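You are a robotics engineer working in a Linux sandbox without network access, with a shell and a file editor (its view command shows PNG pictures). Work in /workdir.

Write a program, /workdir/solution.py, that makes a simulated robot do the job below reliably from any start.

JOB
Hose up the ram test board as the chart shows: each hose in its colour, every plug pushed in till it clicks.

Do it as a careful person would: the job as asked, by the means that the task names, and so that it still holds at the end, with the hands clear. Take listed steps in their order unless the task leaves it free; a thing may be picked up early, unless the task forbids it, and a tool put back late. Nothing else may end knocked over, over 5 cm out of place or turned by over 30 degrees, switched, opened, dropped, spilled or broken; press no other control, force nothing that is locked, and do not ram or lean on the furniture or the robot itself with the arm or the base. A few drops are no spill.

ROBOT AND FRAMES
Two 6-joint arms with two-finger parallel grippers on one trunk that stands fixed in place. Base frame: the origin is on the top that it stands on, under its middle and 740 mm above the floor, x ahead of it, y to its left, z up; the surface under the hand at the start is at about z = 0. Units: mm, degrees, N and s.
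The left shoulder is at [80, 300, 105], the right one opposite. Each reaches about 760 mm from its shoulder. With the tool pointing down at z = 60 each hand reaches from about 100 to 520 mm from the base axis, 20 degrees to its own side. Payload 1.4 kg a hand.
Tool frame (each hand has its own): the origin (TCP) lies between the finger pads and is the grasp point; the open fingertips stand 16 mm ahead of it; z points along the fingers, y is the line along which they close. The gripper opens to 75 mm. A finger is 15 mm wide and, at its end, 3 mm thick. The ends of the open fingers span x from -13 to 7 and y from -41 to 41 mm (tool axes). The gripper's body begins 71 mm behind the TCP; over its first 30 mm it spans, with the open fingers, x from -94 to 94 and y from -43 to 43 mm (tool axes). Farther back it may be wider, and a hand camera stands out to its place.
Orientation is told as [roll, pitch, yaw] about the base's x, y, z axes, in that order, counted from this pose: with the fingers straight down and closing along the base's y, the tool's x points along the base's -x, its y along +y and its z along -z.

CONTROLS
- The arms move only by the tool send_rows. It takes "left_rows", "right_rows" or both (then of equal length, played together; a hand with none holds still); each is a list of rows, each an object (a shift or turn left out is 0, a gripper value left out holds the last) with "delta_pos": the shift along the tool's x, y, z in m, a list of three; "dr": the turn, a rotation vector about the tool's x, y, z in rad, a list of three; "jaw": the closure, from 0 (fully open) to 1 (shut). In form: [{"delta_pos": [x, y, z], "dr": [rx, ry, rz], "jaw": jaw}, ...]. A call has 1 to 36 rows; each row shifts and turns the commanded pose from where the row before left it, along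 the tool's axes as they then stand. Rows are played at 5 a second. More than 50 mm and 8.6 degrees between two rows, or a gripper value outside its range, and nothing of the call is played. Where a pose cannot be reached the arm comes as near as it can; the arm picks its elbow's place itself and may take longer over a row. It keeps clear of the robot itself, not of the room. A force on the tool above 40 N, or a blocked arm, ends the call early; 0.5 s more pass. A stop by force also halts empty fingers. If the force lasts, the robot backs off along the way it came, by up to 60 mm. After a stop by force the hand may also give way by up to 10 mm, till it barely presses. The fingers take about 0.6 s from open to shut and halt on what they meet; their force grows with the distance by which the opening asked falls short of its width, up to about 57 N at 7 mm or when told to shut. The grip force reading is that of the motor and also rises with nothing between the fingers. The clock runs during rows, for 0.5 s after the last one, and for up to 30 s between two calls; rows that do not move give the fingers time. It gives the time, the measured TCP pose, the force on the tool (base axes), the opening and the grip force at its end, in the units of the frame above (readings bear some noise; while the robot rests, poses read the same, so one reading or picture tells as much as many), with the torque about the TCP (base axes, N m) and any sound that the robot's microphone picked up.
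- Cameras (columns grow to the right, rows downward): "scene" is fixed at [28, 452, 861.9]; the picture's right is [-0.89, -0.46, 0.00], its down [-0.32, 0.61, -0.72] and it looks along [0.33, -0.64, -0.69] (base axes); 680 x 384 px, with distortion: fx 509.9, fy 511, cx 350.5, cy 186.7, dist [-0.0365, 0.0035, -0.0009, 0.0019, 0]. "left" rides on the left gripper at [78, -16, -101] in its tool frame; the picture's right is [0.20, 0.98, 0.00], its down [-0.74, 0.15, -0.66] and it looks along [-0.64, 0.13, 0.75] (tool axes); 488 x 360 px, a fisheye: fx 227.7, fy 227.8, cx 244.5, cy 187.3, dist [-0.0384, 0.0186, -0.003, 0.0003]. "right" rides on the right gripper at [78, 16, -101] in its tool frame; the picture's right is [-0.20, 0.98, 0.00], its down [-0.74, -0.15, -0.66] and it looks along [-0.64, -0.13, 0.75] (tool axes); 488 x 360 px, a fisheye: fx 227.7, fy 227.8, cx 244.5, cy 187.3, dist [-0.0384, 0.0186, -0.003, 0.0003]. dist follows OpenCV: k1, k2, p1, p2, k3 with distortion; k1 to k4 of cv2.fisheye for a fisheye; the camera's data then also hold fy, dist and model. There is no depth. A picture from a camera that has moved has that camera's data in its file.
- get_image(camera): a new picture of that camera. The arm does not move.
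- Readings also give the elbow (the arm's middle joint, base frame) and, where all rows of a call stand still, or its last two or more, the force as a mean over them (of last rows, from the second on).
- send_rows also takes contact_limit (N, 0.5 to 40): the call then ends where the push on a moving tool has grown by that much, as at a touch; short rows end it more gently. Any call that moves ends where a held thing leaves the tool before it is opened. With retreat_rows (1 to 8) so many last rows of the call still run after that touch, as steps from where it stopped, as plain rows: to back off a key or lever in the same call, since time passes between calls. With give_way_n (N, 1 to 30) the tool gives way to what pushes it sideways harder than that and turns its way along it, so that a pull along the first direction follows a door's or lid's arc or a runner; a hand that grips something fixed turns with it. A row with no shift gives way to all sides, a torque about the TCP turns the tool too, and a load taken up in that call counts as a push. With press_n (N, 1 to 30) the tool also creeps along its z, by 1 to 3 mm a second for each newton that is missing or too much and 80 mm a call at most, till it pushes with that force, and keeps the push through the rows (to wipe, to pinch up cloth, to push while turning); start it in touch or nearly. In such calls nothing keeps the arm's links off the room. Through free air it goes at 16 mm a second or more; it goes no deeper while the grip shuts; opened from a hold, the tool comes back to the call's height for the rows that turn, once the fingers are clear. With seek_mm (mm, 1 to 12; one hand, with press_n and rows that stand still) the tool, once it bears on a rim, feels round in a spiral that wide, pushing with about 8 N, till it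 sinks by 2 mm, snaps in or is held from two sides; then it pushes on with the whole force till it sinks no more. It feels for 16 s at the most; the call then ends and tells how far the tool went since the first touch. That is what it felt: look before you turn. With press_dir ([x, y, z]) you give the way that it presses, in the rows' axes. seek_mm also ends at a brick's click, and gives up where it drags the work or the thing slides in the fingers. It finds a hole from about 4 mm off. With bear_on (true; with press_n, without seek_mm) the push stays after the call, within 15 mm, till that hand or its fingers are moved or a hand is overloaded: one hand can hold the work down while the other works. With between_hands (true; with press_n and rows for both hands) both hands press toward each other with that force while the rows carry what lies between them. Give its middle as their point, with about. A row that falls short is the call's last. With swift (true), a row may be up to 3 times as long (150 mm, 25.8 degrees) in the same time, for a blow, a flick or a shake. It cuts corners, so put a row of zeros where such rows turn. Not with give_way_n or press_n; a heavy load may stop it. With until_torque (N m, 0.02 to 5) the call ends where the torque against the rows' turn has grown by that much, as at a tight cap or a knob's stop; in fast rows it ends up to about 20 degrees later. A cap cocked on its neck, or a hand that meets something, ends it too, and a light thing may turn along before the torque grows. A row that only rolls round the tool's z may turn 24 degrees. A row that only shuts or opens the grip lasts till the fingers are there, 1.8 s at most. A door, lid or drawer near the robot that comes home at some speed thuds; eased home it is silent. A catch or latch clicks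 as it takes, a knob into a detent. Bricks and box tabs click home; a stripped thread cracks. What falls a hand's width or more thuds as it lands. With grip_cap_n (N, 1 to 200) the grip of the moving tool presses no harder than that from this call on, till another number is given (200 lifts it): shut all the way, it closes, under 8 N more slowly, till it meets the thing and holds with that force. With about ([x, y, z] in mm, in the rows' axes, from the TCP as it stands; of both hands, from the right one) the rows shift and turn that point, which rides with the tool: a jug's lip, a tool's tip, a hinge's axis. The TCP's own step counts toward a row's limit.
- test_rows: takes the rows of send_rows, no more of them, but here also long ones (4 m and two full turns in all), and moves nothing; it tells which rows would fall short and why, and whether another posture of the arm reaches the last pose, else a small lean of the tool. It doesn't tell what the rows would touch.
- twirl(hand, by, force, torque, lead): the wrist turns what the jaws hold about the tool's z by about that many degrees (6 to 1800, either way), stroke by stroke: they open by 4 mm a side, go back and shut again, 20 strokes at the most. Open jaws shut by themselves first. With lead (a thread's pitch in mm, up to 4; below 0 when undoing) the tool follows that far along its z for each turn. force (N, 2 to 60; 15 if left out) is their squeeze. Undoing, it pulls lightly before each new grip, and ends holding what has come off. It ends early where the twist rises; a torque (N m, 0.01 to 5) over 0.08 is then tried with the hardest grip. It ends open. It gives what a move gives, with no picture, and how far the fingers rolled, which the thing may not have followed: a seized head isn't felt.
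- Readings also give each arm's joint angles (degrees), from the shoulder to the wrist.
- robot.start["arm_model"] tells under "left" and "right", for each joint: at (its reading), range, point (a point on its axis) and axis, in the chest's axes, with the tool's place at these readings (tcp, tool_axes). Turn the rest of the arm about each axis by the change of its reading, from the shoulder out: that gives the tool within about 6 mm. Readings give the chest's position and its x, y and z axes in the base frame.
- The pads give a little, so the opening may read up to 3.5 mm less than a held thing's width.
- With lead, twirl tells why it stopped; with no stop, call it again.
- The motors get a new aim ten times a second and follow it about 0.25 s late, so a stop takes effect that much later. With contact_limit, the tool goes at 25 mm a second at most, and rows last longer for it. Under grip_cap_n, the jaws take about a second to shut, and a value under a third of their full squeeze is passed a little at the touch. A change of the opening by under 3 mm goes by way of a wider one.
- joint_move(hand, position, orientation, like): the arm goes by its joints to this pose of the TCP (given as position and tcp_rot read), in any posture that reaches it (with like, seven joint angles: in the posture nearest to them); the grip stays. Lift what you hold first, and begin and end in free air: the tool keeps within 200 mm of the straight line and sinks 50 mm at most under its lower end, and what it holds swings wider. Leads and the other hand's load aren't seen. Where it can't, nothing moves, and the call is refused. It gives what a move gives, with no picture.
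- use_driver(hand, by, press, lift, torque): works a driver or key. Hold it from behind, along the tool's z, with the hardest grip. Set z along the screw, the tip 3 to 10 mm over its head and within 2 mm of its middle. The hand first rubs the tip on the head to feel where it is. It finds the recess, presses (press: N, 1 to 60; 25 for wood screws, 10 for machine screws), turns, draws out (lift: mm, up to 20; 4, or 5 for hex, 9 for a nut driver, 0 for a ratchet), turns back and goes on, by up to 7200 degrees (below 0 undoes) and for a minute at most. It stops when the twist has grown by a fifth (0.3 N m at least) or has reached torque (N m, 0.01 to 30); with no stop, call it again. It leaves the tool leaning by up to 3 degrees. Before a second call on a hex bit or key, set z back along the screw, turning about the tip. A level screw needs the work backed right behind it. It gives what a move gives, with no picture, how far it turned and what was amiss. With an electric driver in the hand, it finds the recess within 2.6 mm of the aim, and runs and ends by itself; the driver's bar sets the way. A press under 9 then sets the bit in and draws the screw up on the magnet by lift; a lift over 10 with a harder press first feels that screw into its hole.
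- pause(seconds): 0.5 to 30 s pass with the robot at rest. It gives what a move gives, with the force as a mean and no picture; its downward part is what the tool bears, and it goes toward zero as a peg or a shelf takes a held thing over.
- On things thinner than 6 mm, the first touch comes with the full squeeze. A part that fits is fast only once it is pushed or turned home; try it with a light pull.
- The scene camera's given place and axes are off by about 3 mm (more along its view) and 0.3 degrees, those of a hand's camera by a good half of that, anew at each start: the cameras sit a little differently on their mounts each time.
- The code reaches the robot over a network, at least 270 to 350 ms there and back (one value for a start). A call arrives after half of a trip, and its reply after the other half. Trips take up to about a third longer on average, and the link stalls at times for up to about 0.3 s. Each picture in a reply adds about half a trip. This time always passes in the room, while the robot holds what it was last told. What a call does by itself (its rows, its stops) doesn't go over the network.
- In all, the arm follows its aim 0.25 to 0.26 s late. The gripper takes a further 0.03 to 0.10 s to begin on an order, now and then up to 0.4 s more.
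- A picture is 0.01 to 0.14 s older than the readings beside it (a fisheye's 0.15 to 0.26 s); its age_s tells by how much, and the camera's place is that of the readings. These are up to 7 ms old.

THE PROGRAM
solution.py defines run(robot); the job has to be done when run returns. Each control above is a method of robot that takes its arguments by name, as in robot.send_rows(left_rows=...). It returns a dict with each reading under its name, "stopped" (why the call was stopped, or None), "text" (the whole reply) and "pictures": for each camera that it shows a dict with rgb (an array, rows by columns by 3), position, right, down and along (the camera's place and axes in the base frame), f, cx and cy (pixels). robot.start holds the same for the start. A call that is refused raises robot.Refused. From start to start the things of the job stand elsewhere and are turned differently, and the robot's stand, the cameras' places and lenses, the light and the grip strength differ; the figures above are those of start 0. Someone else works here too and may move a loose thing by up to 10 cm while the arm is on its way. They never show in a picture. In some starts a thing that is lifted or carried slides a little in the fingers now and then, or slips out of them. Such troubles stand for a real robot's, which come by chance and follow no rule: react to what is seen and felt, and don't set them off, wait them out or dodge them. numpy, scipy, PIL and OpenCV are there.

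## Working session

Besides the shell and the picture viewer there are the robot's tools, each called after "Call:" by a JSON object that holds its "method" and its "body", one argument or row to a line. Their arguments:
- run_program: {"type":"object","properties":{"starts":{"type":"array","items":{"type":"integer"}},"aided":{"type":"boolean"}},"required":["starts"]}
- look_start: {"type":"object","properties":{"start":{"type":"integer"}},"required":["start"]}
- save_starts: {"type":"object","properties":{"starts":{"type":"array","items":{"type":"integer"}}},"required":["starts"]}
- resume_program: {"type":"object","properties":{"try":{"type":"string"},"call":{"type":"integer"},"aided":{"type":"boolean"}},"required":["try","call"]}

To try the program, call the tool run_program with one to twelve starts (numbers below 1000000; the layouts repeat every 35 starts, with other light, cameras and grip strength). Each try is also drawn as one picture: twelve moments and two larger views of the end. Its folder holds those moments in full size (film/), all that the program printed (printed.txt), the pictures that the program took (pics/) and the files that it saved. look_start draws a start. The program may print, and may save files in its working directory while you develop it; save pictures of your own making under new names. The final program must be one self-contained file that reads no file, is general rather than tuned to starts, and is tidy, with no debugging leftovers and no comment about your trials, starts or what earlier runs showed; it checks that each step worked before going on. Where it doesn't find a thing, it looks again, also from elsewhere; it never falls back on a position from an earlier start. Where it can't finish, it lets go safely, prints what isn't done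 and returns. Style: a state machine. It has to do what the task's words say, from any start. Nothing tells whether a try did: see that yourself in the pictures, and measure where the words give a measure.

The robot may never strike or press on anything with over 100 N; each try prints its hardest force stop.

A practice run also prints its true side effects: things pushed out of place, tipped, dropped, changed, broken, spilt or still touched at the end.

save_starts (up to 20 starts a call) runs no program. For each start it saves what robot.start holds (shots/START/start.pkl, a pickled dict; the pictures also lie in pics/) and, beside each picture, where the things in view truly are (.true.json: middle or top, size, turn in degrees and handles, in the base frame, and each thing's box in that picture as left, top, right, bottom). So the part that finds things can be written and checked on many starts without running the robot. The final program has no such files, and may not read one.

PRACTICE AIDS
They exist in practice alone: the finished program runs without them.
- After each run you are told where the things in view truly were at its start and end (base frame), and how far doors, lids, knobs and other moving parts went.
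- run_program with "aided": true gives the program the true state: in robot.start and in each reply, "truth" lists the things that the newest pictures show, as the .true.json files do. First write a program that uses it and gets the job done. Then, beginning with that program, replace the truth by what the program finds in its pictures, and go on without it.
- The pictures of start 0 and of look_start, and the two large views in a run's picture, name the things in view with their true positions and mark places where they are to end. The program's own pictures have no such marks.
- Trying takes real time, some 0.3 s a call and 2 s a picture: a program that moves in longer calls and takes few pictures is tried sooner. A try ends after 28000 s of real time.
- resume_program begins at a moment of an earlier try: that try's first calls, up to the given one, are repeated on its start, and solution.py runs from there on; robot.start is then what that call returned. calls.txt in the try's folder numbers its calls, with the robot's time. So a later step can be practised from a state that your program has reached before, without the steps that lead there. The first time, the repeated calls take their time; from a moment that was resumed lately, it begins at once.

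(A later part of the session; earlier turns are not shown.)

```bash
cd /workdir; ls; wc -l lib/*.py exp/*.py; cat lib/10_geometry.py lib/20_survey.py
```

```text
calib.pkl
dev.py
ed.py
exp
groups.pkl
groups2.pkl
hv.py
hw.py
k0.py
k1.py
k2.py
k3.py
lib
mk.sh
mk_all.sh
mock.py
mock_extra.py
mont.py
obs13.pkl
pics
ports0.py
q.py
q10.py
q11.py
q12.py
q13.py
q14.py
q15.py
q16.py
q17.py
q18.py
q19.py
q2.py
q20.py
q21.py
q22.py
q23.py
q24.py
q25.py
q26.py
q27.py
q28.py
q3.py
q4.py
q5.py
q6.py
q7.py
q8.py
q9.py
runs
shots
solution.py
src
start0
t1.py
t2.py
t3.py
t4.py
t5.py
t6.py
t7.py
t8.py
t9.py
topview.py
view
  243 lib/10_geometry.py
  135 lib/20_survey.py
  131 lib/30_room.py
  168 lib/35_plugs.py
  302 lib/40_rig.py
  486 lib/70_job.py
    4 lib/90_main.py
  147 exp/00_dev.py
   37 exp/e1.py
   56 exp/e2.py
   24 exp/e3.py
   23 exp/e4.py
    9 exp/e5.py
   16 exp/e6.py
   49 exp/e7.py
 1830 total
from functools import reduce

import cv2
import numpy as np
from scipy.sparse.csgraph import dijkstra
from scipy.spatial.transform import Rotation as Rot

# ---------------------------------------------------------------- geometry (mm, degrees); most of it works on stacks

UP = np.array([0.0, 0.0, 1.0])
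TOOL_DOWN = np.diag([-1.0, 1.0, -1.0])
RANDOM = np.random.default_rng(0)


def about(axis, deg):
    """Rotation about the x, y or z axis (0, 1, 2)."""
    a, i, j = np.radians(deg), (axis + 1) % 3, (axis + 2) % 3
    R = np.zeros(np.shape(a) + (3, 3))
    R[..., axis, axis] = 1
    R[..., i, i] = R[..., j, j] = np.cos(a)
    R[..., j, i], R[..., i, j] = np.sin(a), -np.sin(a)
    return R


def turn(vector):
    return cv2.Rodrigues(np.radians(np.asarray(vector, float)))[0]


def rotvec(R):
    return Rot.from_matrix(R).as_rotvec(degrees=True)


def pose(R, p):
    T = np.zeros(np.broadcast_shapes(np.shape(R)[:-2], np.shape(p)[:-1]) + (4, 4))
    T[..., :3, :3], T[..., :3, 3], T[..., 3, 3] = R, p, 1
    return T


def inv(T):
    R = np.swapaxes(T[..., :3, :3], -1, -2)
    return pose(R, -(R @ T[..., :3, 3:])[..., 0])


def apply(T, points):
    """Points given in the frame T; for a stack of frames, a list of points for each."""
    origin = T[:3, 3] if T.ndim == 2 else T[..., None, :3, 3]
    return np.asarray(points, float) @ np.swapaxes(T[..., :3, :3], -1, -2) + origin


def shifted(T, by):
    return pose(T[..., :3, :3], T[..., :3, 3] + by)


def backed(T, by):
    return shifted(T, -by * T[..., :3, 2])


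def nudged(T, step):
    """T turned (first three numbers) and shifted (last three) along its own axes."""
    return T @ pose(turn(step[:3]), step[3:6])


def between(A, B, t):
    return pose(A[:3, :3] @ turn(t * rotvec(A[:3, :3].T @ B[:3, :3])), A[:3, 3] + t * (B[:3, 3] - A[:3, 3]))


def gap(A, B):
    """Distance and angle between two poses."""
    cos = ((A[..., :3, :3] * B[..., :3, :3]).sum((-1, -2)) - 1) / 2
    return norm(A[..., :3, 3] - B[..., :3, 3]), np.degrees(np.arccos(np.clip(cos, -1, 1)))


def norm(v):
    return np.sqrt(dot(v, v))


def dot(a, b):
    return np.einsum('...i,...i', a, b)


def unit(v):
    v = np.asarray(v, float)
    return v / np.maximum(norm(v), 1e-9)[..., None]


def heading(v):
    return np.degrees(np.arctan2(v[..., 1], v[..., 0]))


def toward(deg):
    return about(2, deg)[..., 0]


def wrap(deg):
    return (deg + 180) % 360 - 180


def spread(low, high, n):
    return RANDOM.uniform(low, high, (n, *np.shape(low)))


def sphere(n):
    """Directions spread evenly all round."""
    z = np.linspace(-1, 1, n)[:, None]
    return toward(137.508 * np.arange(n)) * np.sqrt(1 - z * z) + z * UP


def facing(yaw, lean, roll=0.0):
    """Tool axes with the fingers leaning forward from straight down, toward the heading yaw."""
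    return about(2, yaw) @ about(1, -lean) @ TOOL_DOWN @ about(2, roll)


def jacobian(f, x, step):
    y = f(x)
    return y, np.array([(f(x + step * e) - y) / step for e in np.eye(len(x))]).T


# ---------------------------------------------------------------- arm kinematics

SIDE = {'left': -1.0, 'right': 1.0}
OTHER = {'left': 'right', 'right': 'left'}
LOW = np.array([-148.0, -88.0, 20.0, -88.0, 2.0, -118.0])
HIGH = np.array([173.0, 118.0, 175.0, 88.0, 178.0, 118.0])
UPPER_ARM, FOREARM, WRIST_LINK = 264.0, np.array([245.0, 0.0, 60.0]), 74.0
FLANGE = np.array([[0.0, 0.0, 1.0], [0.0, 1.0, 0.0], [-1.0, 0.0, 0.0]])
WRIST_TO_TCP = np.array([44.0, 0.0, 166.3])
DRAWN_FOOT = {hand: np.array([60.0, -300.0 * side, 105.0]) for hand, side in SIDE.items()}
FOOT = dict(DRAWN_FOOT)  # where each arm truly stands, as far as the survey knows


def chain(hand, q):
    """The places of shoulder, elbow and the two wrist joints, their axes, and the tool's pose."""
    s, q = SIDE[hand], np.moveaxis(np.asarray(q, float), -1, 0)
    R = about(2, s * q[0])
    across, shoulder = R[..., 1], FOOT[hand] + 20 * R[..., 0]
    R = R @ about(1, q[1])
    elbow = shoulder + UPPER_ARM * R[..., 2]
    R = R @ about(1, q[2] - 90)
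    bend = elbow + R @ FOREARM
    R = R @ about(1, q[3])
    wrist, swing = bend + WRIST_LINK * R[..., 0], -s * R[..., 2]
    R = R @ about(2, -s * (q[4] - 90)) @ about(0, s * q[5]) @ FLANGE
    return (np.stack([shoulder, elbow, bend, wrist], -2), np.stack([across, across, across, swing], -2),
            pose(R, wrist + R @ WRIST_TO_TCP))


def forward(hand, q):
    return chain(hand, q)[2]


def inverse(hand, T):
    """Joint angles for a tool pose; where it is out of reach, the elbow's lies beyond its range."""
    s, R = SIDE[hand], T[..., :3, :3]
    wrist = T[..., :3, 3] - R @ WRIST_TO_TCP - FOOT[hand]
    base = heading(wrist)
    M = about(2, -base) @ R @ FLANGE.T
    swing = np.arcsin(np.clip(M[..., 1, 0], -1, 1))
    dip, roll = np.arctan2(-M[..., 2, 0], M[..., 0, 0]), np.arctan2(-M[..., 1, 2], M[..., 1, 1])
    r, z = norm(wrist[..., :2]) - 20 - WRIST_LINK * np.cos(dip), wrist[..., 2] + WRIST_LINK * np.sin(dip)
    a, b, d = UPPER_ARM, norm(FOREARM), np.hypot(r, z)
    lift = np.arctan2(r, z) - np.arccos(np.clip((a * a + d * d - b * b) / (2 * a * d), -1, 1))
    elbow = np.arccos(np.clip((d * d - a * a - b * b) / (2 * a * b), -1, 1)) + np.arctan2(FOREARM[2], FOREARM[0])
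    return np.degrees(np.stack([s * np.radians(base), lift, elbow, dip - lift - elbow + np.pi / 2,
                                np.pi / 2 - s * swing, s * roll], -1))


def slack(q):
    """How far the joint nearest to an end of its range is from it."""
    return np.minimum(q - LOW, HIGH - q).min(-1)


def gravity_torques(hand, q):
    """Rough load (N m) on the four joints that gravity bends."""
    joints, axes, T = chain(hand, q)
    shoulder, elbow, bend, wrist = np.moveaxis(joints, -2, 0)
    centres = np.stack([(shoulder + elbow) / 2, (elbow + bend) / 2, wrist, wrist + 10 * T[..., :3, 2],
                        wrist + T[..., :3, :3] @ [5, 0, 75]], -2)
    carried = np.triu(np.tile([1.4, 1.0, 0.45, 0.4, 0.7], (4, 1)))
    levers = carried @ centres - carried.sum(1)[:, None] * joints
    return 9.81e-3 * (levers[..., 0] * axes[..., 1] - levers[..., 1] * axes[..., 0])


# ---------------------------------------------------------------- cameras

class Picture:
    """A picture with its lens model; T is the camera's pose (right, down, along)."""

    def __init__(self, data):
        self.rgb = data['rgb']
        self.f, self.centre = np.array([data['f'], data['fy']]), np.array([data['cx'], data['cy']]) - 0.5
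        self.k, self.fisheye = np.array(data['dist'], float), data['model'] == 'fisheye'
        u, _, vt = np.linalg.svd(np.array([data['right'], data['down'], data['along']], float).T)
        self.T = pose(u @ vt, data['position'])

    def project(self, points, T=None):
        T = self.T if T is None else T
        d, k = (np.asarray(points, float) - T[:3, 3]) @ T[:3, :3], self.k
        x, y, z = d[..., 0], d[..., 1], d[..., 2]
        if self.fisheye:
            r = np.maximum(np.hypot(x, y), 1e-9)
            angle = np.arctan2(r, z)
            a2 = angle * angle
            g = angle * (1 + a2 * (k[0] + a2 * (k[1] + a2 * (k[2] + a2 * k[3])))) / r
            u, v = x * g, y * g
        else:
            z = np.maximum(z, 1e-3)
            a, b = x / z, y / z
            r2 = a * a + b * b
            g = 1 + r2 * (k[0] + r2 * (k[1] + r2 * k[4]))
            u = a * g + 2 * k[2] * a * b + k[3] * (r2 + 2 * a * a)
            v = b * g + k[2] * (r2 + 2 * b * b) + 2 * k[3] * a * b
        return np.stack([u, v], -1) * self.f + self.centre

    def rays(self, pixels):
        m, k = (np.asarray(pixels, float) - self.centre) / self.f, self.k
        if self.fisheye:
            r = np.maximum(norm(m), 1e-9)
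            angle = r
            for _ in range(8):
                a2 = angle * angle
                angle = r / (1 + a2 * (k[0] + a2 * (k[1] + a2 * (k[2] + a2 * k[3]))))
            d = np.concatenate([m * (np.sin(angle) / r)[..., None], np.cos(angle)[..., None]], -1)
        else:
            m = cv2.undistortPoints(m.reshape(-1, 1, 2), np.eye(3), k).reshape(m.shape)
            d = unit(np.concatenate([m, np.ones(m.shape[:-1] + (1,))], -1))
        return d @ self.T[:3, :3].T

    def on_level(self, pixels, z):
        """Where the rays through these pixels meet the level z."""
        d, eye = self.rays(pixels), self.T[:3, 3]
        return eye + d * ((z - eye[2]) / np.minimum(d[..., 2], -1e-3))[..., None]

    def sample(self, points, image=None, T=None):
        """The picture's values (or those of an image of its size) at a grid of points in the room."""
        uv = self.project(points, T).astype(np.float32)
        image = self.rgb.astype(np.float32) if image is None else image
        return cv2.remap(image, uv[..., 0], uv[..., 1], cv2.INTER_LINEAR)


def level_grid(centre, half_x, half_y, step):
    x, y = np.meshgrid(np.arange(-half_x, half_x + 1e-6, step), np.arange(-half_y, half_y + 1e-6, step), indexing='ij')
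    return np.stack([x, y, np.zeros_like(x)], -1) + centre


# ---------------------------------------------------------------- the board, and the arms' true poses

PORTS = {'NOSE1': (55, 107, 41), 'TAIL1': (55, 27, 41), 'TAIL2': (55, -27, 41), 'NOSE2': (55, -107, 41), 'OUT': (-55, 145, 43),
         'P': (-55, 55, 43), 'A1': (-55, 13, 43), 'B1': (-55, -29, 43), 'A2': (-55, -71, 43), 'B2': (-55, -113, 43)}
PORT_POINTS = np.array(list(PORTS.values()), float)
PORT_HEIGHT = PORT_POINTS[:, 2].mean()


def ring_kernel(inner, outer, step):
    n = int(14 / step)
    r = np.hypot(*np.mgrid[-n:n + 1, -n:n + 1]) * step
    k = np.clip((r - inner) / step + 0.5, 0, 1) * np.clip((outer - r) / step + 0.5, 0, 1)
    return (k / k.sum()).astype(np.float32)


def find_rings(picture, T, grid):
    """Centres of the brass rings of free ports on a level grid, as seen from the camera pose T."""
    step = norm(grid[0, 1] - grid[0, 0])
    im = picture.sample(grid, T=T)
    yellow = ((im[..., 0] + im[..., 1]) / 2 - im[..., 2]) / (cv2.blur(im.mean(2), (int(25 / step),) * 2) + 25)

    def mean(image, inner, outer):
        return cv2.filter2D(image, -1, ring_kernel(inner, outer, step))

    ring, hole = mean(yellow, 4.2, 7.8), mean(yellow, -1, 3)
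    score = ring - 0.25 * hole - 0.75 * mean(yellow, 10, 13)
    clutter = np.sqrt(np.maximum(mean(yellow ** 2, 10.5, 13) - mean(yellow, 10.5, 13) ** 2, 0))
    peaks = (score == cv2.dilate(score, np.ones((11, 11)))) & (score - clutter > 0.04) & (ring - hole > 0.01)
    i, j = np.array(np.nonzero(peaks[1:-1, 1:-1])) + 1
    centres = grid[i, j]
    for before, after, axis in ((score[i - 1, j], score[i + 1, j], grid[1, 0] - grid[0, 0]),
                                (score[i, j - 1], score[i, j + 1], grid[0, 1] - grid[0, 0])):
        centres = centres + np.outer((before - after) / np.minimum(before - 2 * score[i, j] + after, -1e-9) / 2, axis)
    return centres


def match_rings(rings, ports, reach):
    """For each port the ring that it is in the best near-rigid fit (or -1), and the fit's score."""
    seen, model = rings[:, 0] + 1j * rings[:, 1], ports[:, 0] + 1j * ports[:, 1]
    pairs = np.argwhere(np.abs(seen[:, None] - model) < reach)
    best, match = 0.0, np.full(len(ports), -1)
    for n, (i, j) in enumerate(pairs):
        for k, l in pairs[:n]:
            scale = (seen[i] - seen[k]) / (model[j] - model[l]) if j != l else 0
            if abs(scale - 1) < 0.2:
                d = np.abs(((model - model[j]) * scale + seen[i])[:, None] - seen)
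                score = np.exp(-(d.min(1) / 7) ** 2).sum() - 0.3 * abs(seen[i] - model[j]) / reach
                if score > best:
                    best, match = score, np.where(d.min(1) < 9, d.argmin(1), -1)
    return match, best


class Survey:
    """Kalman estimate of the board's place, the joints' sag, and each arm's joint offsets, camera mount and foot."""

    BOARD, SAG = slice(0, 3), slice(3, 7)
    JOINTS = {'left': slice(7, 13), 'right': slice(22, 28)}
    MOUNT = {'left': slice(13, 19), 'right': slice(28, 34)}
    SHIFT = {'left': slice(19, 22), 'right': slice(34, 37)}
    WOBBLE = np.array([0.14] * 3 + [0.5] * 3)
    HOME = np.array([0.0, 25.0, 76.0, 80.0, 90.0, 0.0])

    def __init__(self, mounts):
        self.mounts = mounts
        arm = np.r_[0, 0.2, -0.7, np.zeros(9), 3, 0, 2.7]
        doubt = np.r_[0.5, 0.4, 0.5, 3.0, 2.0, 3.0, [0.15] * 3, [1.3] * 3, [1.5] * 3]
        self.x = np.r_[300, -120, 0, 0.06, 0.13, 0.2, 0.9, arm, arm]
        self.P = np.diag(np.r_[200, 200, 2, 0.02, 0.04, 0.1, 0.25, doubt, doubt] ** 2)

    def board(self, x=None):
        bx, by, yaw = (self.x if x is None else x)[self.BOARD]
        return pose(about(2, yaw), [bx, by, 0])

    def port(self, name):
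        return apply(self.board(), PORTS[name])

    def error(self, hand, q, x=None):
        """By how much the true joint angles exceed their readings q."""
        x = self.x if x is None else x
        return x[self.JOINTS[hand]] + (x[self.SAG] * gravity_torques(hand, q)) @ np.eye(6)[1:5]

    def mount(self, hand, x=None):
        return nudged(self.mounts[hand], (self.x if x is None else x)[self.MOUNT[hand]])

    def foot(self, hand, x):
        """An arm is mounted so that its joints' offsets turn the tool at its home pose, but hardly shift it."""
        read, true = forward(hand, self.HOME + np.outer([0, 1], x[self.JOINTS[hand]]))[:, :3, 3]
        return DRAWN_FOOT[hand] + read - true + x[self.SHIFT[hand]]

    def camera(self, hand, q, x):
        return shifted(forward(hand, q + self.error(hand, q, x)), self.foot(hand, x) - FOOT[hand]) @ self.mount(hand, x)

    def learn(self, hand, q, picture, free, reach):
        """Finds the free ports in a hand's picture, learns from them and sets the picture's true pose."""
        picture.T = self.camera(hand, q, self.x)
        ports = apply(self.board(), PORT_POINTS[free])
        grid = apply(self.board(), level_grid(UP * PORT_HEIGHT, 70 + reach, 160 + reach, 1.0))
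        rings = find_rings(picture, picture.T, grid)
        match, score = match_rings(rings, ports, reach)
        if score < (5.2 if reach > 100 else 3.5 if reach > 20 else 1.5):
            return 0
        x = np.r_[self.x, np.zeros(6)]
        P = np.diag(np.r_[np.zeros(len(self.x)), self.WOBBLE ** 2])
        P[:-6, :-6] = self.P
        prior, T = x.copy(), picture.T
        if reach > 100:
            x[:2] += (rings[match] - ports)[match >= 0, :2].mean(0)
        for final in (False, False, True):
            points, pixels = PORT_POINTS[free][match >= 0], picture.project(rings[match[match >= 0]], T).ravel()

            def predict(v):
                return picture.project(apply(self.board(v), points), nudged(self.camera(hand, q, v), v[-6:])).ravel()

            y, H = jacobian(predict, x, 0.01)
            noise = np.eye(len(y)) * (0.3 if final else 0.8) ** 2
            gain = P @ H.T @ np.linalg.inv(H @ P @ H.T + noise)
            x = prior + gain @ (pixels - y - H @ (prior - x))
            T = nudged(self.camera(hand, q, x), x[-6:])
            if not final:
                grid = apply(self.board(x), level_grid(UP * PORT_HEIGHT, 75, 165, 1.0))
                rings = find_rings(picture, T, grid)
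                if len(rings) < 2:
                    return 0
                d = norm((apply(self.board(x), PORT_POINTS[free])[:, None] - rings)[..., :2])
                match = np.where(d.min(1) < 3, d.argmin(1), -1)
                if (match >= 0).sum() < 2:
                    return 0
        if np.sqrt(np.mean((predict(x) - pixels) ** 2)) > 1.0 or np.abs(x[-6:] / self.WOBBLE).max() > 4:
            return 0
        self.x, self.P, picture.T = x[:-6], (P - gain @ H @ P)[:-6, :-6], T
        FOOT.update({side: self.foot(side, self.x) for side in SIDE})
        self.wobble = x[-6:]
        return len(points)
```

```bash
cd /workdir; cat lib/30_room.py lib/35_plugs.py
```

```text
# ---------------------------------------------------------------- shapes: hands, arms, hoses and what is in the way

HOSE_LENGTH, PLUG_LENGTH, PLUG_RADIUS, PIN_LENGTH = 290.0, 42.0, 7.5, 8.0
OPENING = 75.0

# Balls as x, y, z, radius and the room that they want; a finger's y counts from its pad.
FINGER = np.array([[x, r - 0.5, z, r, room] for z, r, room, xs in (
    (14, 2, 2, (2, -8)), (4, 4.5, 3, (1, -9, -18)), (-12, 8.5, 5, (-3, -17, -30)), (-32, 13.5, 7, (-8, -28, -46)),
    (-48, 14, 9, (-10, -35, -58, -80))) for x in xs])
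PALM = np.array([[x, y, -70, 19, 10] for x in (-14, -45, -77) for y in (-31, 0, 31)]
                + [[-44, 0, z, 30, 12] for z in (-105, -140)]
                + [[25, 5, -120, 11, 10], [55, 10, -115, 11, 10], [85, 16, -110, 18, 10]], float)
LINK_RADII = np.array([38, 35, 35, 40, 36, 36, 36, 40, 55, 42, 42, 42, 50, 50], float)
FINGERS, HAND, NEAR_LINKS = 2 * len(FINGER), 2 * len(FINGER) + len(PALM), 4

# Boxes in the board's frame, as two corners: its plate and blocks, then the wall and the neighbours.
BLOCKS = np.array([[[-97, -180, -50], [97, 180, 10]], [[29, -178, 0], [71, 178, 42]],
                   [[-81, -134, 0], [-39, 76, 44]], [[-39, -110, 0], [-12, 10, 38]], [[-88, 124, 0], [-35, 164, 44]]], float)
AROUND = np.array([[[325, -2000, 0], [900, 2000, 900]], [[-130, 540, 0], [900, 2000, 70]],
                   [[110, 480, 0], [900, 2000, 300]], [[-50, -2000, 0], [900, -500, 900]]], float)
CHART, CHART_SLOPE = np.array([[120, -218, -50], [400, 218, 270]], float), 0.45
TRUNK = np.array([[0, 0, 20, 60], [0, 0, 55, 58], [0, 0, 90, 52]] + [[-0.3 * s, 0, 120 + s, 36] for s in range(0, 500, 35)])


def arm_balls(hand, q, opening):
    """Centres, radii and wanted room of the balls that stand for an arm, and its tool's pose."""
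    joints, axes, T = chain(hand, q)
    shoulder, elbow, bend, wrist = np.moveaxis(joints, -2, 0)
    motor, base = -SIDE[hand] * axes[..., 3, :], FOOT[hand] + 0 * wrist
    crook = 45 * np.cross(unit(bend - elbow), axes[..., 0, :])
    links = [wrist, wrist + 35 * motor, wrist + 62 * motor, bend]
    links += [bend + t * (elbow - bend) + t * crook for t in (0.2, 0.4, 0.6, 0.8)]
    links += [elbow + t * (shoulder - elbow) for t in (0, 0.25, 0.5, 0.75)] + [base, base - 54 * UP]
    finger = FINGER + [0, opening / 2, 0, 0, 0]
    parts = np.concatenate([finger, finger * [1, -1, 1, 1, 1], PALM * [1, SIDE[hand], 1, 1, 1]])
    return (np.concatenate([apply(T, parts[:, :3]), np.stack(links, -2)], -2), np.r_[parts[:, 3], LINK_RADII],
            np.r_[parts[:, 4], np.full(len(links), 15.0)], T)


def box_distance(points, box):
    d = np.abs(points - box.mean(0)) - (box[1] - box[0]) / 2
    return norm(np.maximum(d, 0)) + np.minimum(np.maximum(np.maximum(d[..., 0], d[..., 1]), d[..., 2]), 0)


def ball_distance(points, centres, radii):
    """From each point to the nearest of the balls."""
    a, b = points.astype(np.float32), centres.astype(np.float32)
    squares = dot(a, a)[..., None] + dot(b, b)[..., None, :] - 2 * a @ np.swapaxes(b, -1, -2)
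    return (np.sqrt(np.maximum(squares, 0)) - np.asarray(radii, np.float32)).min(-1)


def along(plug, s):
    """The point on a plug's axis s behind its tip. A plug's pose has its origin at the tip and z toward the hose."""
    return plug[..., :3, 3] + s * plug[..., :3, 2]


def leaning(plug):
    """The way that a hose leaves a held plug: it is bent somewhat away from the hand, along the plug's x."""
    return unit(plug[..., :3, 2] + 0.35 * plug[..., :3, 0])


def hanging(plug, drift=None):
    """The tip of the far plug of a hose that dangles from this one, and points along that hose.

    Drift is how far that tip was seen to be off its usual place: outward, sideways and up."""
    lean = leaning(plug)
    rise, rises = np.degrees(np.arcsin(np.clip(lean[..., 2], -1, 1))), [-90, -65, -20, 10, 40, 70]
    out, drop = np.interp(rise, rises, [0, 60, 110, 128, 136, 132]), np.interp(rise, rises, [353, 338, 300, 268, 235, 205])
    offset = np.stack([out, 0 * out, -drop], -1) + (0 if drift is None else drift)
    tip = along(plug, 21) + (about(2, heading(lean)) @ offset[..., None])[..., 0]
    knots = np.stack([along(plug, PLUG_LENGTH), along(plug, PLUG_LENGTH) + 90 * lean, tip + 220 * UP, tip], -2)
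    t = np.linspace(0.15, 1, 14)[:, None]
    return tip, np.hstack([(1 - t) ** 3, 3 * t * (1 - t) ** 2, 3 * t * t * (1 - t), t ** 3]) @ knots


def arch(a, b):
    """Points along a hose that stands between the ports at a and b."""
    t = np.linspace(0, np.pi, 25)[:, None]
    height = 2 * HOSE_LENGTH / np.pi - norm(b - a) / 2 - 4
    return (a + b) / 2 + np.cos(t) * (a - b) / 2 + UP * (PLUG_LENGTH - PIN_LENGTH + height * np.sin(t))


class Room:
    """The things that stand still: table, board, chart, the robot's trunk and the hoses that are in."""

    def __init__(self, survey):
        self.survey, self.chart = survey, CHART * [1, 3, 1]
        self.links, self.free = [], np.ones(len(PORTS), bool)

    def board_found(self):
        self.chart = CHART

    def occupy(self, port, taken=True):
        self.free[list(PORTS).index(port)] = not taken

    def to_chart(self, points):
        p = apply(inv(self.survey.board()), points)
        return 0.91 * box_distance(p - CHART_SLOPE * p[..., 2:] * [1, 0, 0], self.chart)

    def hard(self, points):
        """Distance from the nearest hard thing."""
        p, d = apply(inv(self.survey.board()), points), self.to_chart(points)
        for box in (*BLOCKS, *AROUND):
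            d = np.minimum(d, box_distance(p, box))
        d = np.minimum(np.minimum(d, points[..., 2]), ball_distance(points, TRUNK[:, :3], TRUNK[:, 3]))
        if not self.free.all():
            plugs = PORT_POINTS[~self.free][:, None] + np.outer([7, 17, 27], UP)
            d = np.minimum(d, ball_distance(p, plugs.reshape(-1, 3), PLUG_RADIUS))
        return d

    def resting(self, points):
        """These points, each at the height of the axis of a plug that lies there on the table or the board."""
        p, z = apply(inv(self.survey.board()), points)[..., :2], 0.0
        for low, high in BLOCKS:
            z = np.maximum(z, high[2] * ((p > low[:2]) & (p < high[:2])).all(-1))
        return points * [1, 1, 0] + np.multiply.outer(z + PLUG_RADIUS, UP)

    def arches(self):
        return np.reshape([arch(*map(self.survey.port, link)) for link in self.links], (-1, 3))

    def soft(self, points):
        """Distance from the nearest hose that is in."""
        return ball_distance(points, self.arches(), 4.0) if self.links else np.full(points.shape[:-1], 999.0)

    def cuts(self, points, ends, balls):
        """Whether the lines from near these points to their ends pass through a hard thing or one of the balls."""
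        line = (points + 18 * unit(ends - points))[..., None, :]
        line = line + np.linspace(0, 1, 30)[:, None] ** 1.5 * (ends[..., None, :] - line)
        return (np.minimum(ball_distance(line, *balls), np.where(line[..., 2] > 12, self.hard(line), 9)) < 1).any(-1)


# ---------------------------------------------------------------- seeing plugs

WOOD = np.array([165.0, 130.0, 90.0])
SLEEVE_MIDDLE = 31.0


def wood_colour(rgb):
    """The middle colour of the bench top in a picture, if it shows enough of it."""
    pixels = rgb[::3, ::3].reshape(-1, 3).astype(float)
    r, g, b = pixels.T
    wood = pixels[(g > 60) & (r > 1.03 * g) & (r < 1.55 * g) & (b < 0.85 * g) & (b > 0.45 * g)]
    return np.median(wood, 0) if len(wood) > 0.08 * len(pixels) else None


def shares(rgb):
    """For each hose colour, and for bare metal, how much each pixel of a balanced picture belongs to it."""
    def behind(image):
        return cv2.morphologyEx(cv2.blur(image, (3, 3)), cv2.MORPH_CLOSE, cv2.getStructuringElement(cv2.MORPH_ELLIPSE, (35, 35)))

    r, g, b = rgb.astype(np.float32).transpose(2, 0, 1)
    top, warmth = np.maximum(np.maximum(r, g), b) + 1, (r - b) / (r + b + 20)
    ground = np.clip(behind(warmth), -0.2, 0.27)
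    orange = np.clip(((r - g) / (r + g + 20) - 0.15) / 0.14, 0, 1)
    blue = np.clip(((ground - warmth) / (ground + 0.5) - 0.31) / 0.31, 0, 1)
    dark = np.clip((np.log(np.minimum(behind(top), 170) / top) - 0.2) / 0.4, 0, 1)
    black = dark * np.clip((0.245 - warmth) / 0.09, 0, 1) * (1 - cv2.dilate(np.maximum(blue, orange), np.ones((3, 3))))
    metal = np.clip((0.26 - np.abs(warmth)) / 0.13, 0, 1) * np.clip((top - 65) / 35, 0, 1)
    return {'orange': orange, 'blue': blue, 'black': black, 'metal': metal}


def patch(lengths, widths, radius=0.0):
    """Points on a plug: behind its tip, to its side, and toward the eye, as far as they lie on a round of that radius."""
    return np.array([[s, u, np.sqrt(max(radius ** 2 - u ** 2, 0))] for s in lengths for u in widths])


# Pairs of patches, in the hose's colour and beside it: both sides of the sleeve, both of the hose, and the sleeve's end.
PATCHES = [patch(lengths, side * np.array(widths))
           for lengths, pair in (((26, 29, 32, 35), ((2.5, 4.2, 5.5), (7.5, 9.0))), ((45, 50, 55, 60, 65), ((0.5, 2.0), (4.0, 5.6))))
           for side in (1, -1) for widths in pair]
PATCHES += [patch((23.1, 24.8), (-4, -1.3, 1.3, 4), 6.5), patch((20.9, 19.2), (-4, -1.3, 1.3, 4), 7.0)]
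PATCH_POINTS = np.concatenate(PATCHES) - [SLEEVE_MIDDLE, 0, 0]
PATCH_MEANS = np.repeat(np.diag([1 / len(p) for p in PATCHES]), [len(p) for p in PATCHES], 0)
METAL_POINTS = np.concatenate([patch((3, 7), (0,), 2.2), patch((13, 16, 19), (-2.5, 2.5), 7.0)]) - [SLEEVE_MIDDLE, 0, 0]


def features(picture, colour, centres, axes):
    """For plugs with their sleeves at these centres: the contrast of each pair of patches, and the metal's showing."""
    side = unit(np.cross(axes, picture.T[:3, 3] - centres))
    frames = np.stack([axes, side, np.cross(side, axes)], 1)
    own = picture.sample(centres[:, None] + PATCH_POINTS @ frames, picture.shares[colour]) @ PATCH_MEANS
    metal = picture.sample(centres[:, None] + METAL_POINTS @ frames, picture.shares['metal']).mean(1)
    return np.column_stack([own[:, ::2] - own[:, 1::2], np.minimum(metal / 0.5, 1)])


def likeness(pictures, colour, centres, axes):
    """Near 1 for a plug that shows well in all the pictures, and about a half or less where there is none."""
    parts = np.concatenate([[features(p, colour, centres[i:i + 4000], axes[i:i + 4000]) for p in pictures]
                            for i in range(0, len(centres), 4000)], 1)
    parts = (parts + np.sqrt(parts * parts + 0.04)) / 2
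    return np.exp((np.log(parts) @ [0.2, 0.2, 0.11, 0.11, 0.2, 0.18]).mean(0))


def plug_pose(centre, axis):
    side = unit(np.cross(UP + [1e-6, 0, 0], axis))
    return pose(np.column_stack([np.cross(side, axis), side, axis]), centre - SLEEVE_MIDDLE * axis)


def score_of(pictures, colour, plug):
    return likeness(pictures, colour, along(plug, SLEEVE_MIDDLE)[None], plug[None, :3, 2])[0]


def refine(pictures, colour, plug, level=False):
    """The best pose near this one, by a shrinking random search; a level plug keeps its height."""
    freedom = np.array([1, 1, 0 if level else 1])
    mean, root = np.r_[along(plug, SLEEVE_MIDDLE), plug[:3, 2]], np.diag(np.r_[3.0 * freedom, 0.15 * freedom])
    for _ in range(10):
        tries = mean + RANDOM.normal(size=(300, 6)) @ root.T
        tries[:, 3:] = unit(tries[:, 3:])
        best = tries[np.argsort(-likeness(pictures, colour, tries[:, :3], tries[:, 3:]))[:40]]
        mean = best.mean(0)
        root = np.linalg.cholesky(np.cov(best.T) + 0.15 * root @ root.T + 1e-9 * np.eye(6))
    return plug_pose(mean[:3], unit(mean[3:]))


def find_plugs(pictures, colour, points, axes, count, level=False):
    """Scores and poses of plugs with their sleeve near one of the points and their hose along one of the axes."""
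    def filled(offsets):
        return np.min([np.concatenate([p.sample(part[:, None] + offsets @ p.T[:3, :3].T, p.shares[colour]).mean(1)
                                       for part in np.array_split(points, len(points) // 30000 + 1)])
                       for p in pictures], 0) if len(points) else np.zeros(0)

    points = points[filled(np.zeros((1, 3))) > 0.4]
    ring = toward(np.arange(0, 360, 45))
    blob = filled(4 * ring) - 0.6 * filled(14 * ring)
    points = points[np.argsort(-blob)[:min(600, (blob > 0.25).sum())]]
    if not len(points):
        return []
    scores = likeness(pictures, colour, np.repeat(points, len(axes), 0), np.tile(axes, (len(points), 1)))
    scores, found = scores.reshape(len(points), -1), []
    while len(found) < count and scores.max() > 0.25:
        i, j = np.unravel_index(scores.argmax(), scores.shape)
        plug = refine(pictures, colour, plug_pose(points[i], axes[j]), level)
        found.append((score_of(pictures, colour, plug), plug))
        scores[(norm(points - points[i]) < 8) | (norm(points - along(plug, SLEEVE_MIDDLE)) < 14)] = 0
    return sorted(found, key=lambda item: -item[0])


def clutter(picture, plug):
    """How much of the places for the fingers, on both sides of a lying plug, is taken by hoses."""
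    places = apply(plug, [[4, side * y, s] for side in (1, -1) for y in (11, 14, 17) for s in (16, 21, 26, 31)])
    return sum(picture.sample(places[None], picture.shares[colour]).mean() for colour in ('orange', 'blue', 'black'))


def hidden(picture, points, room):
    """Whether each point lies outside the picture, or behind something."""
    eye, off = picture.T[:3, 3], picture.project(points) - picture.centre
    outside = (norm(off) > 0.485 * picture.rgb.shape[1]) | (off[..., 1] < 3 - picture.centre[1])
    centres, radii = (np.concatenate(parts) for parts in zip(*picture.arms))
    far = norm(centres - eye) > radii + 25
    return outside | room.cuts(points, eye + 0 * points, (centres[far], radii[far]))


# ---------------------------------------------------------------- holding plugs

BITE, HOVER = 26.0, 55.0
SLANTS = np.arange(52.0, 64.1, 2.0)  # at others, the hand's body meets the hose or its camera the table
HEADINGS = np.arange(-180.0, 180.0, 5.0)


def grip_at(slant, depth=7.0):
    """A plug's pose in the tool's frame. When the plug stands upright, the fingers lean by slant from straight down."""
    R = np.swapaxes(facing(0, slant), -1, -2)
    return pose(R, np.array([-5, 0, depth]) - BITE * R[..., 2])


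def squeezed(grip):
    """The pose that a plug between the open fingers takes when they shut, with its x pointing away from the hand."""
    R = facing(0, slant_of(grip)).T @ about(2, 180 * (slant_of(grip) < 0))
    return pose(R, along(grip, BITE) * [1, 0, 1] - BITE * R[:, 2])


def slant_of(grip):
    return np.degrees(np.arctan2(-grip[..., 0, 2], -grip[..., 2, 2]))


def holding(plugs, headings, grip):
    """Tool poses that hold plugs with this grip, turned about the plugs' axes."""
    return plugs @ pose(about(2, headings), np.zeros(3)) @ inv(grip)


def approaches(plug, headings, slants, depth, upright=0.0):
    """Tool poses on the way to a plug: hovering, close to it, and round it. Upright eases the slant farther off."""
    ease = np.clip(90 * np.sign(slants) - slants, -upright, upright)
    return np.stack([backed(holding(plug, headings, grip_at(slants + ease, depth)), HOVER),
                     holding(plug, headings, grip_at(slants + ease / 4, depth) @ pose(np.eye(3), np.multiply.outer(
                         np.sign(slants), [20, 0, 0]))),
                     holding(plug, headings, grip_at(slants, depth))], -3)


def twist(plugs, far_headings, finals, span):
    """By how much a hose ends up twisted that hangs from these plugs and is taken by its far plug at these headings.

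    Finals are the headings that the near and the far plug end with, and span that of the way between their ports."""
    start = heading(leaning(plugs))
    across = (toward(start + 90)[..., None, :] @ plugs[..., :3, :3])[..., 0, :]
    return wrap(finals[0] + heading(across) - start - 90) + wrap(finals[1] - far_headings) - 2 * wrap(span - start)
```

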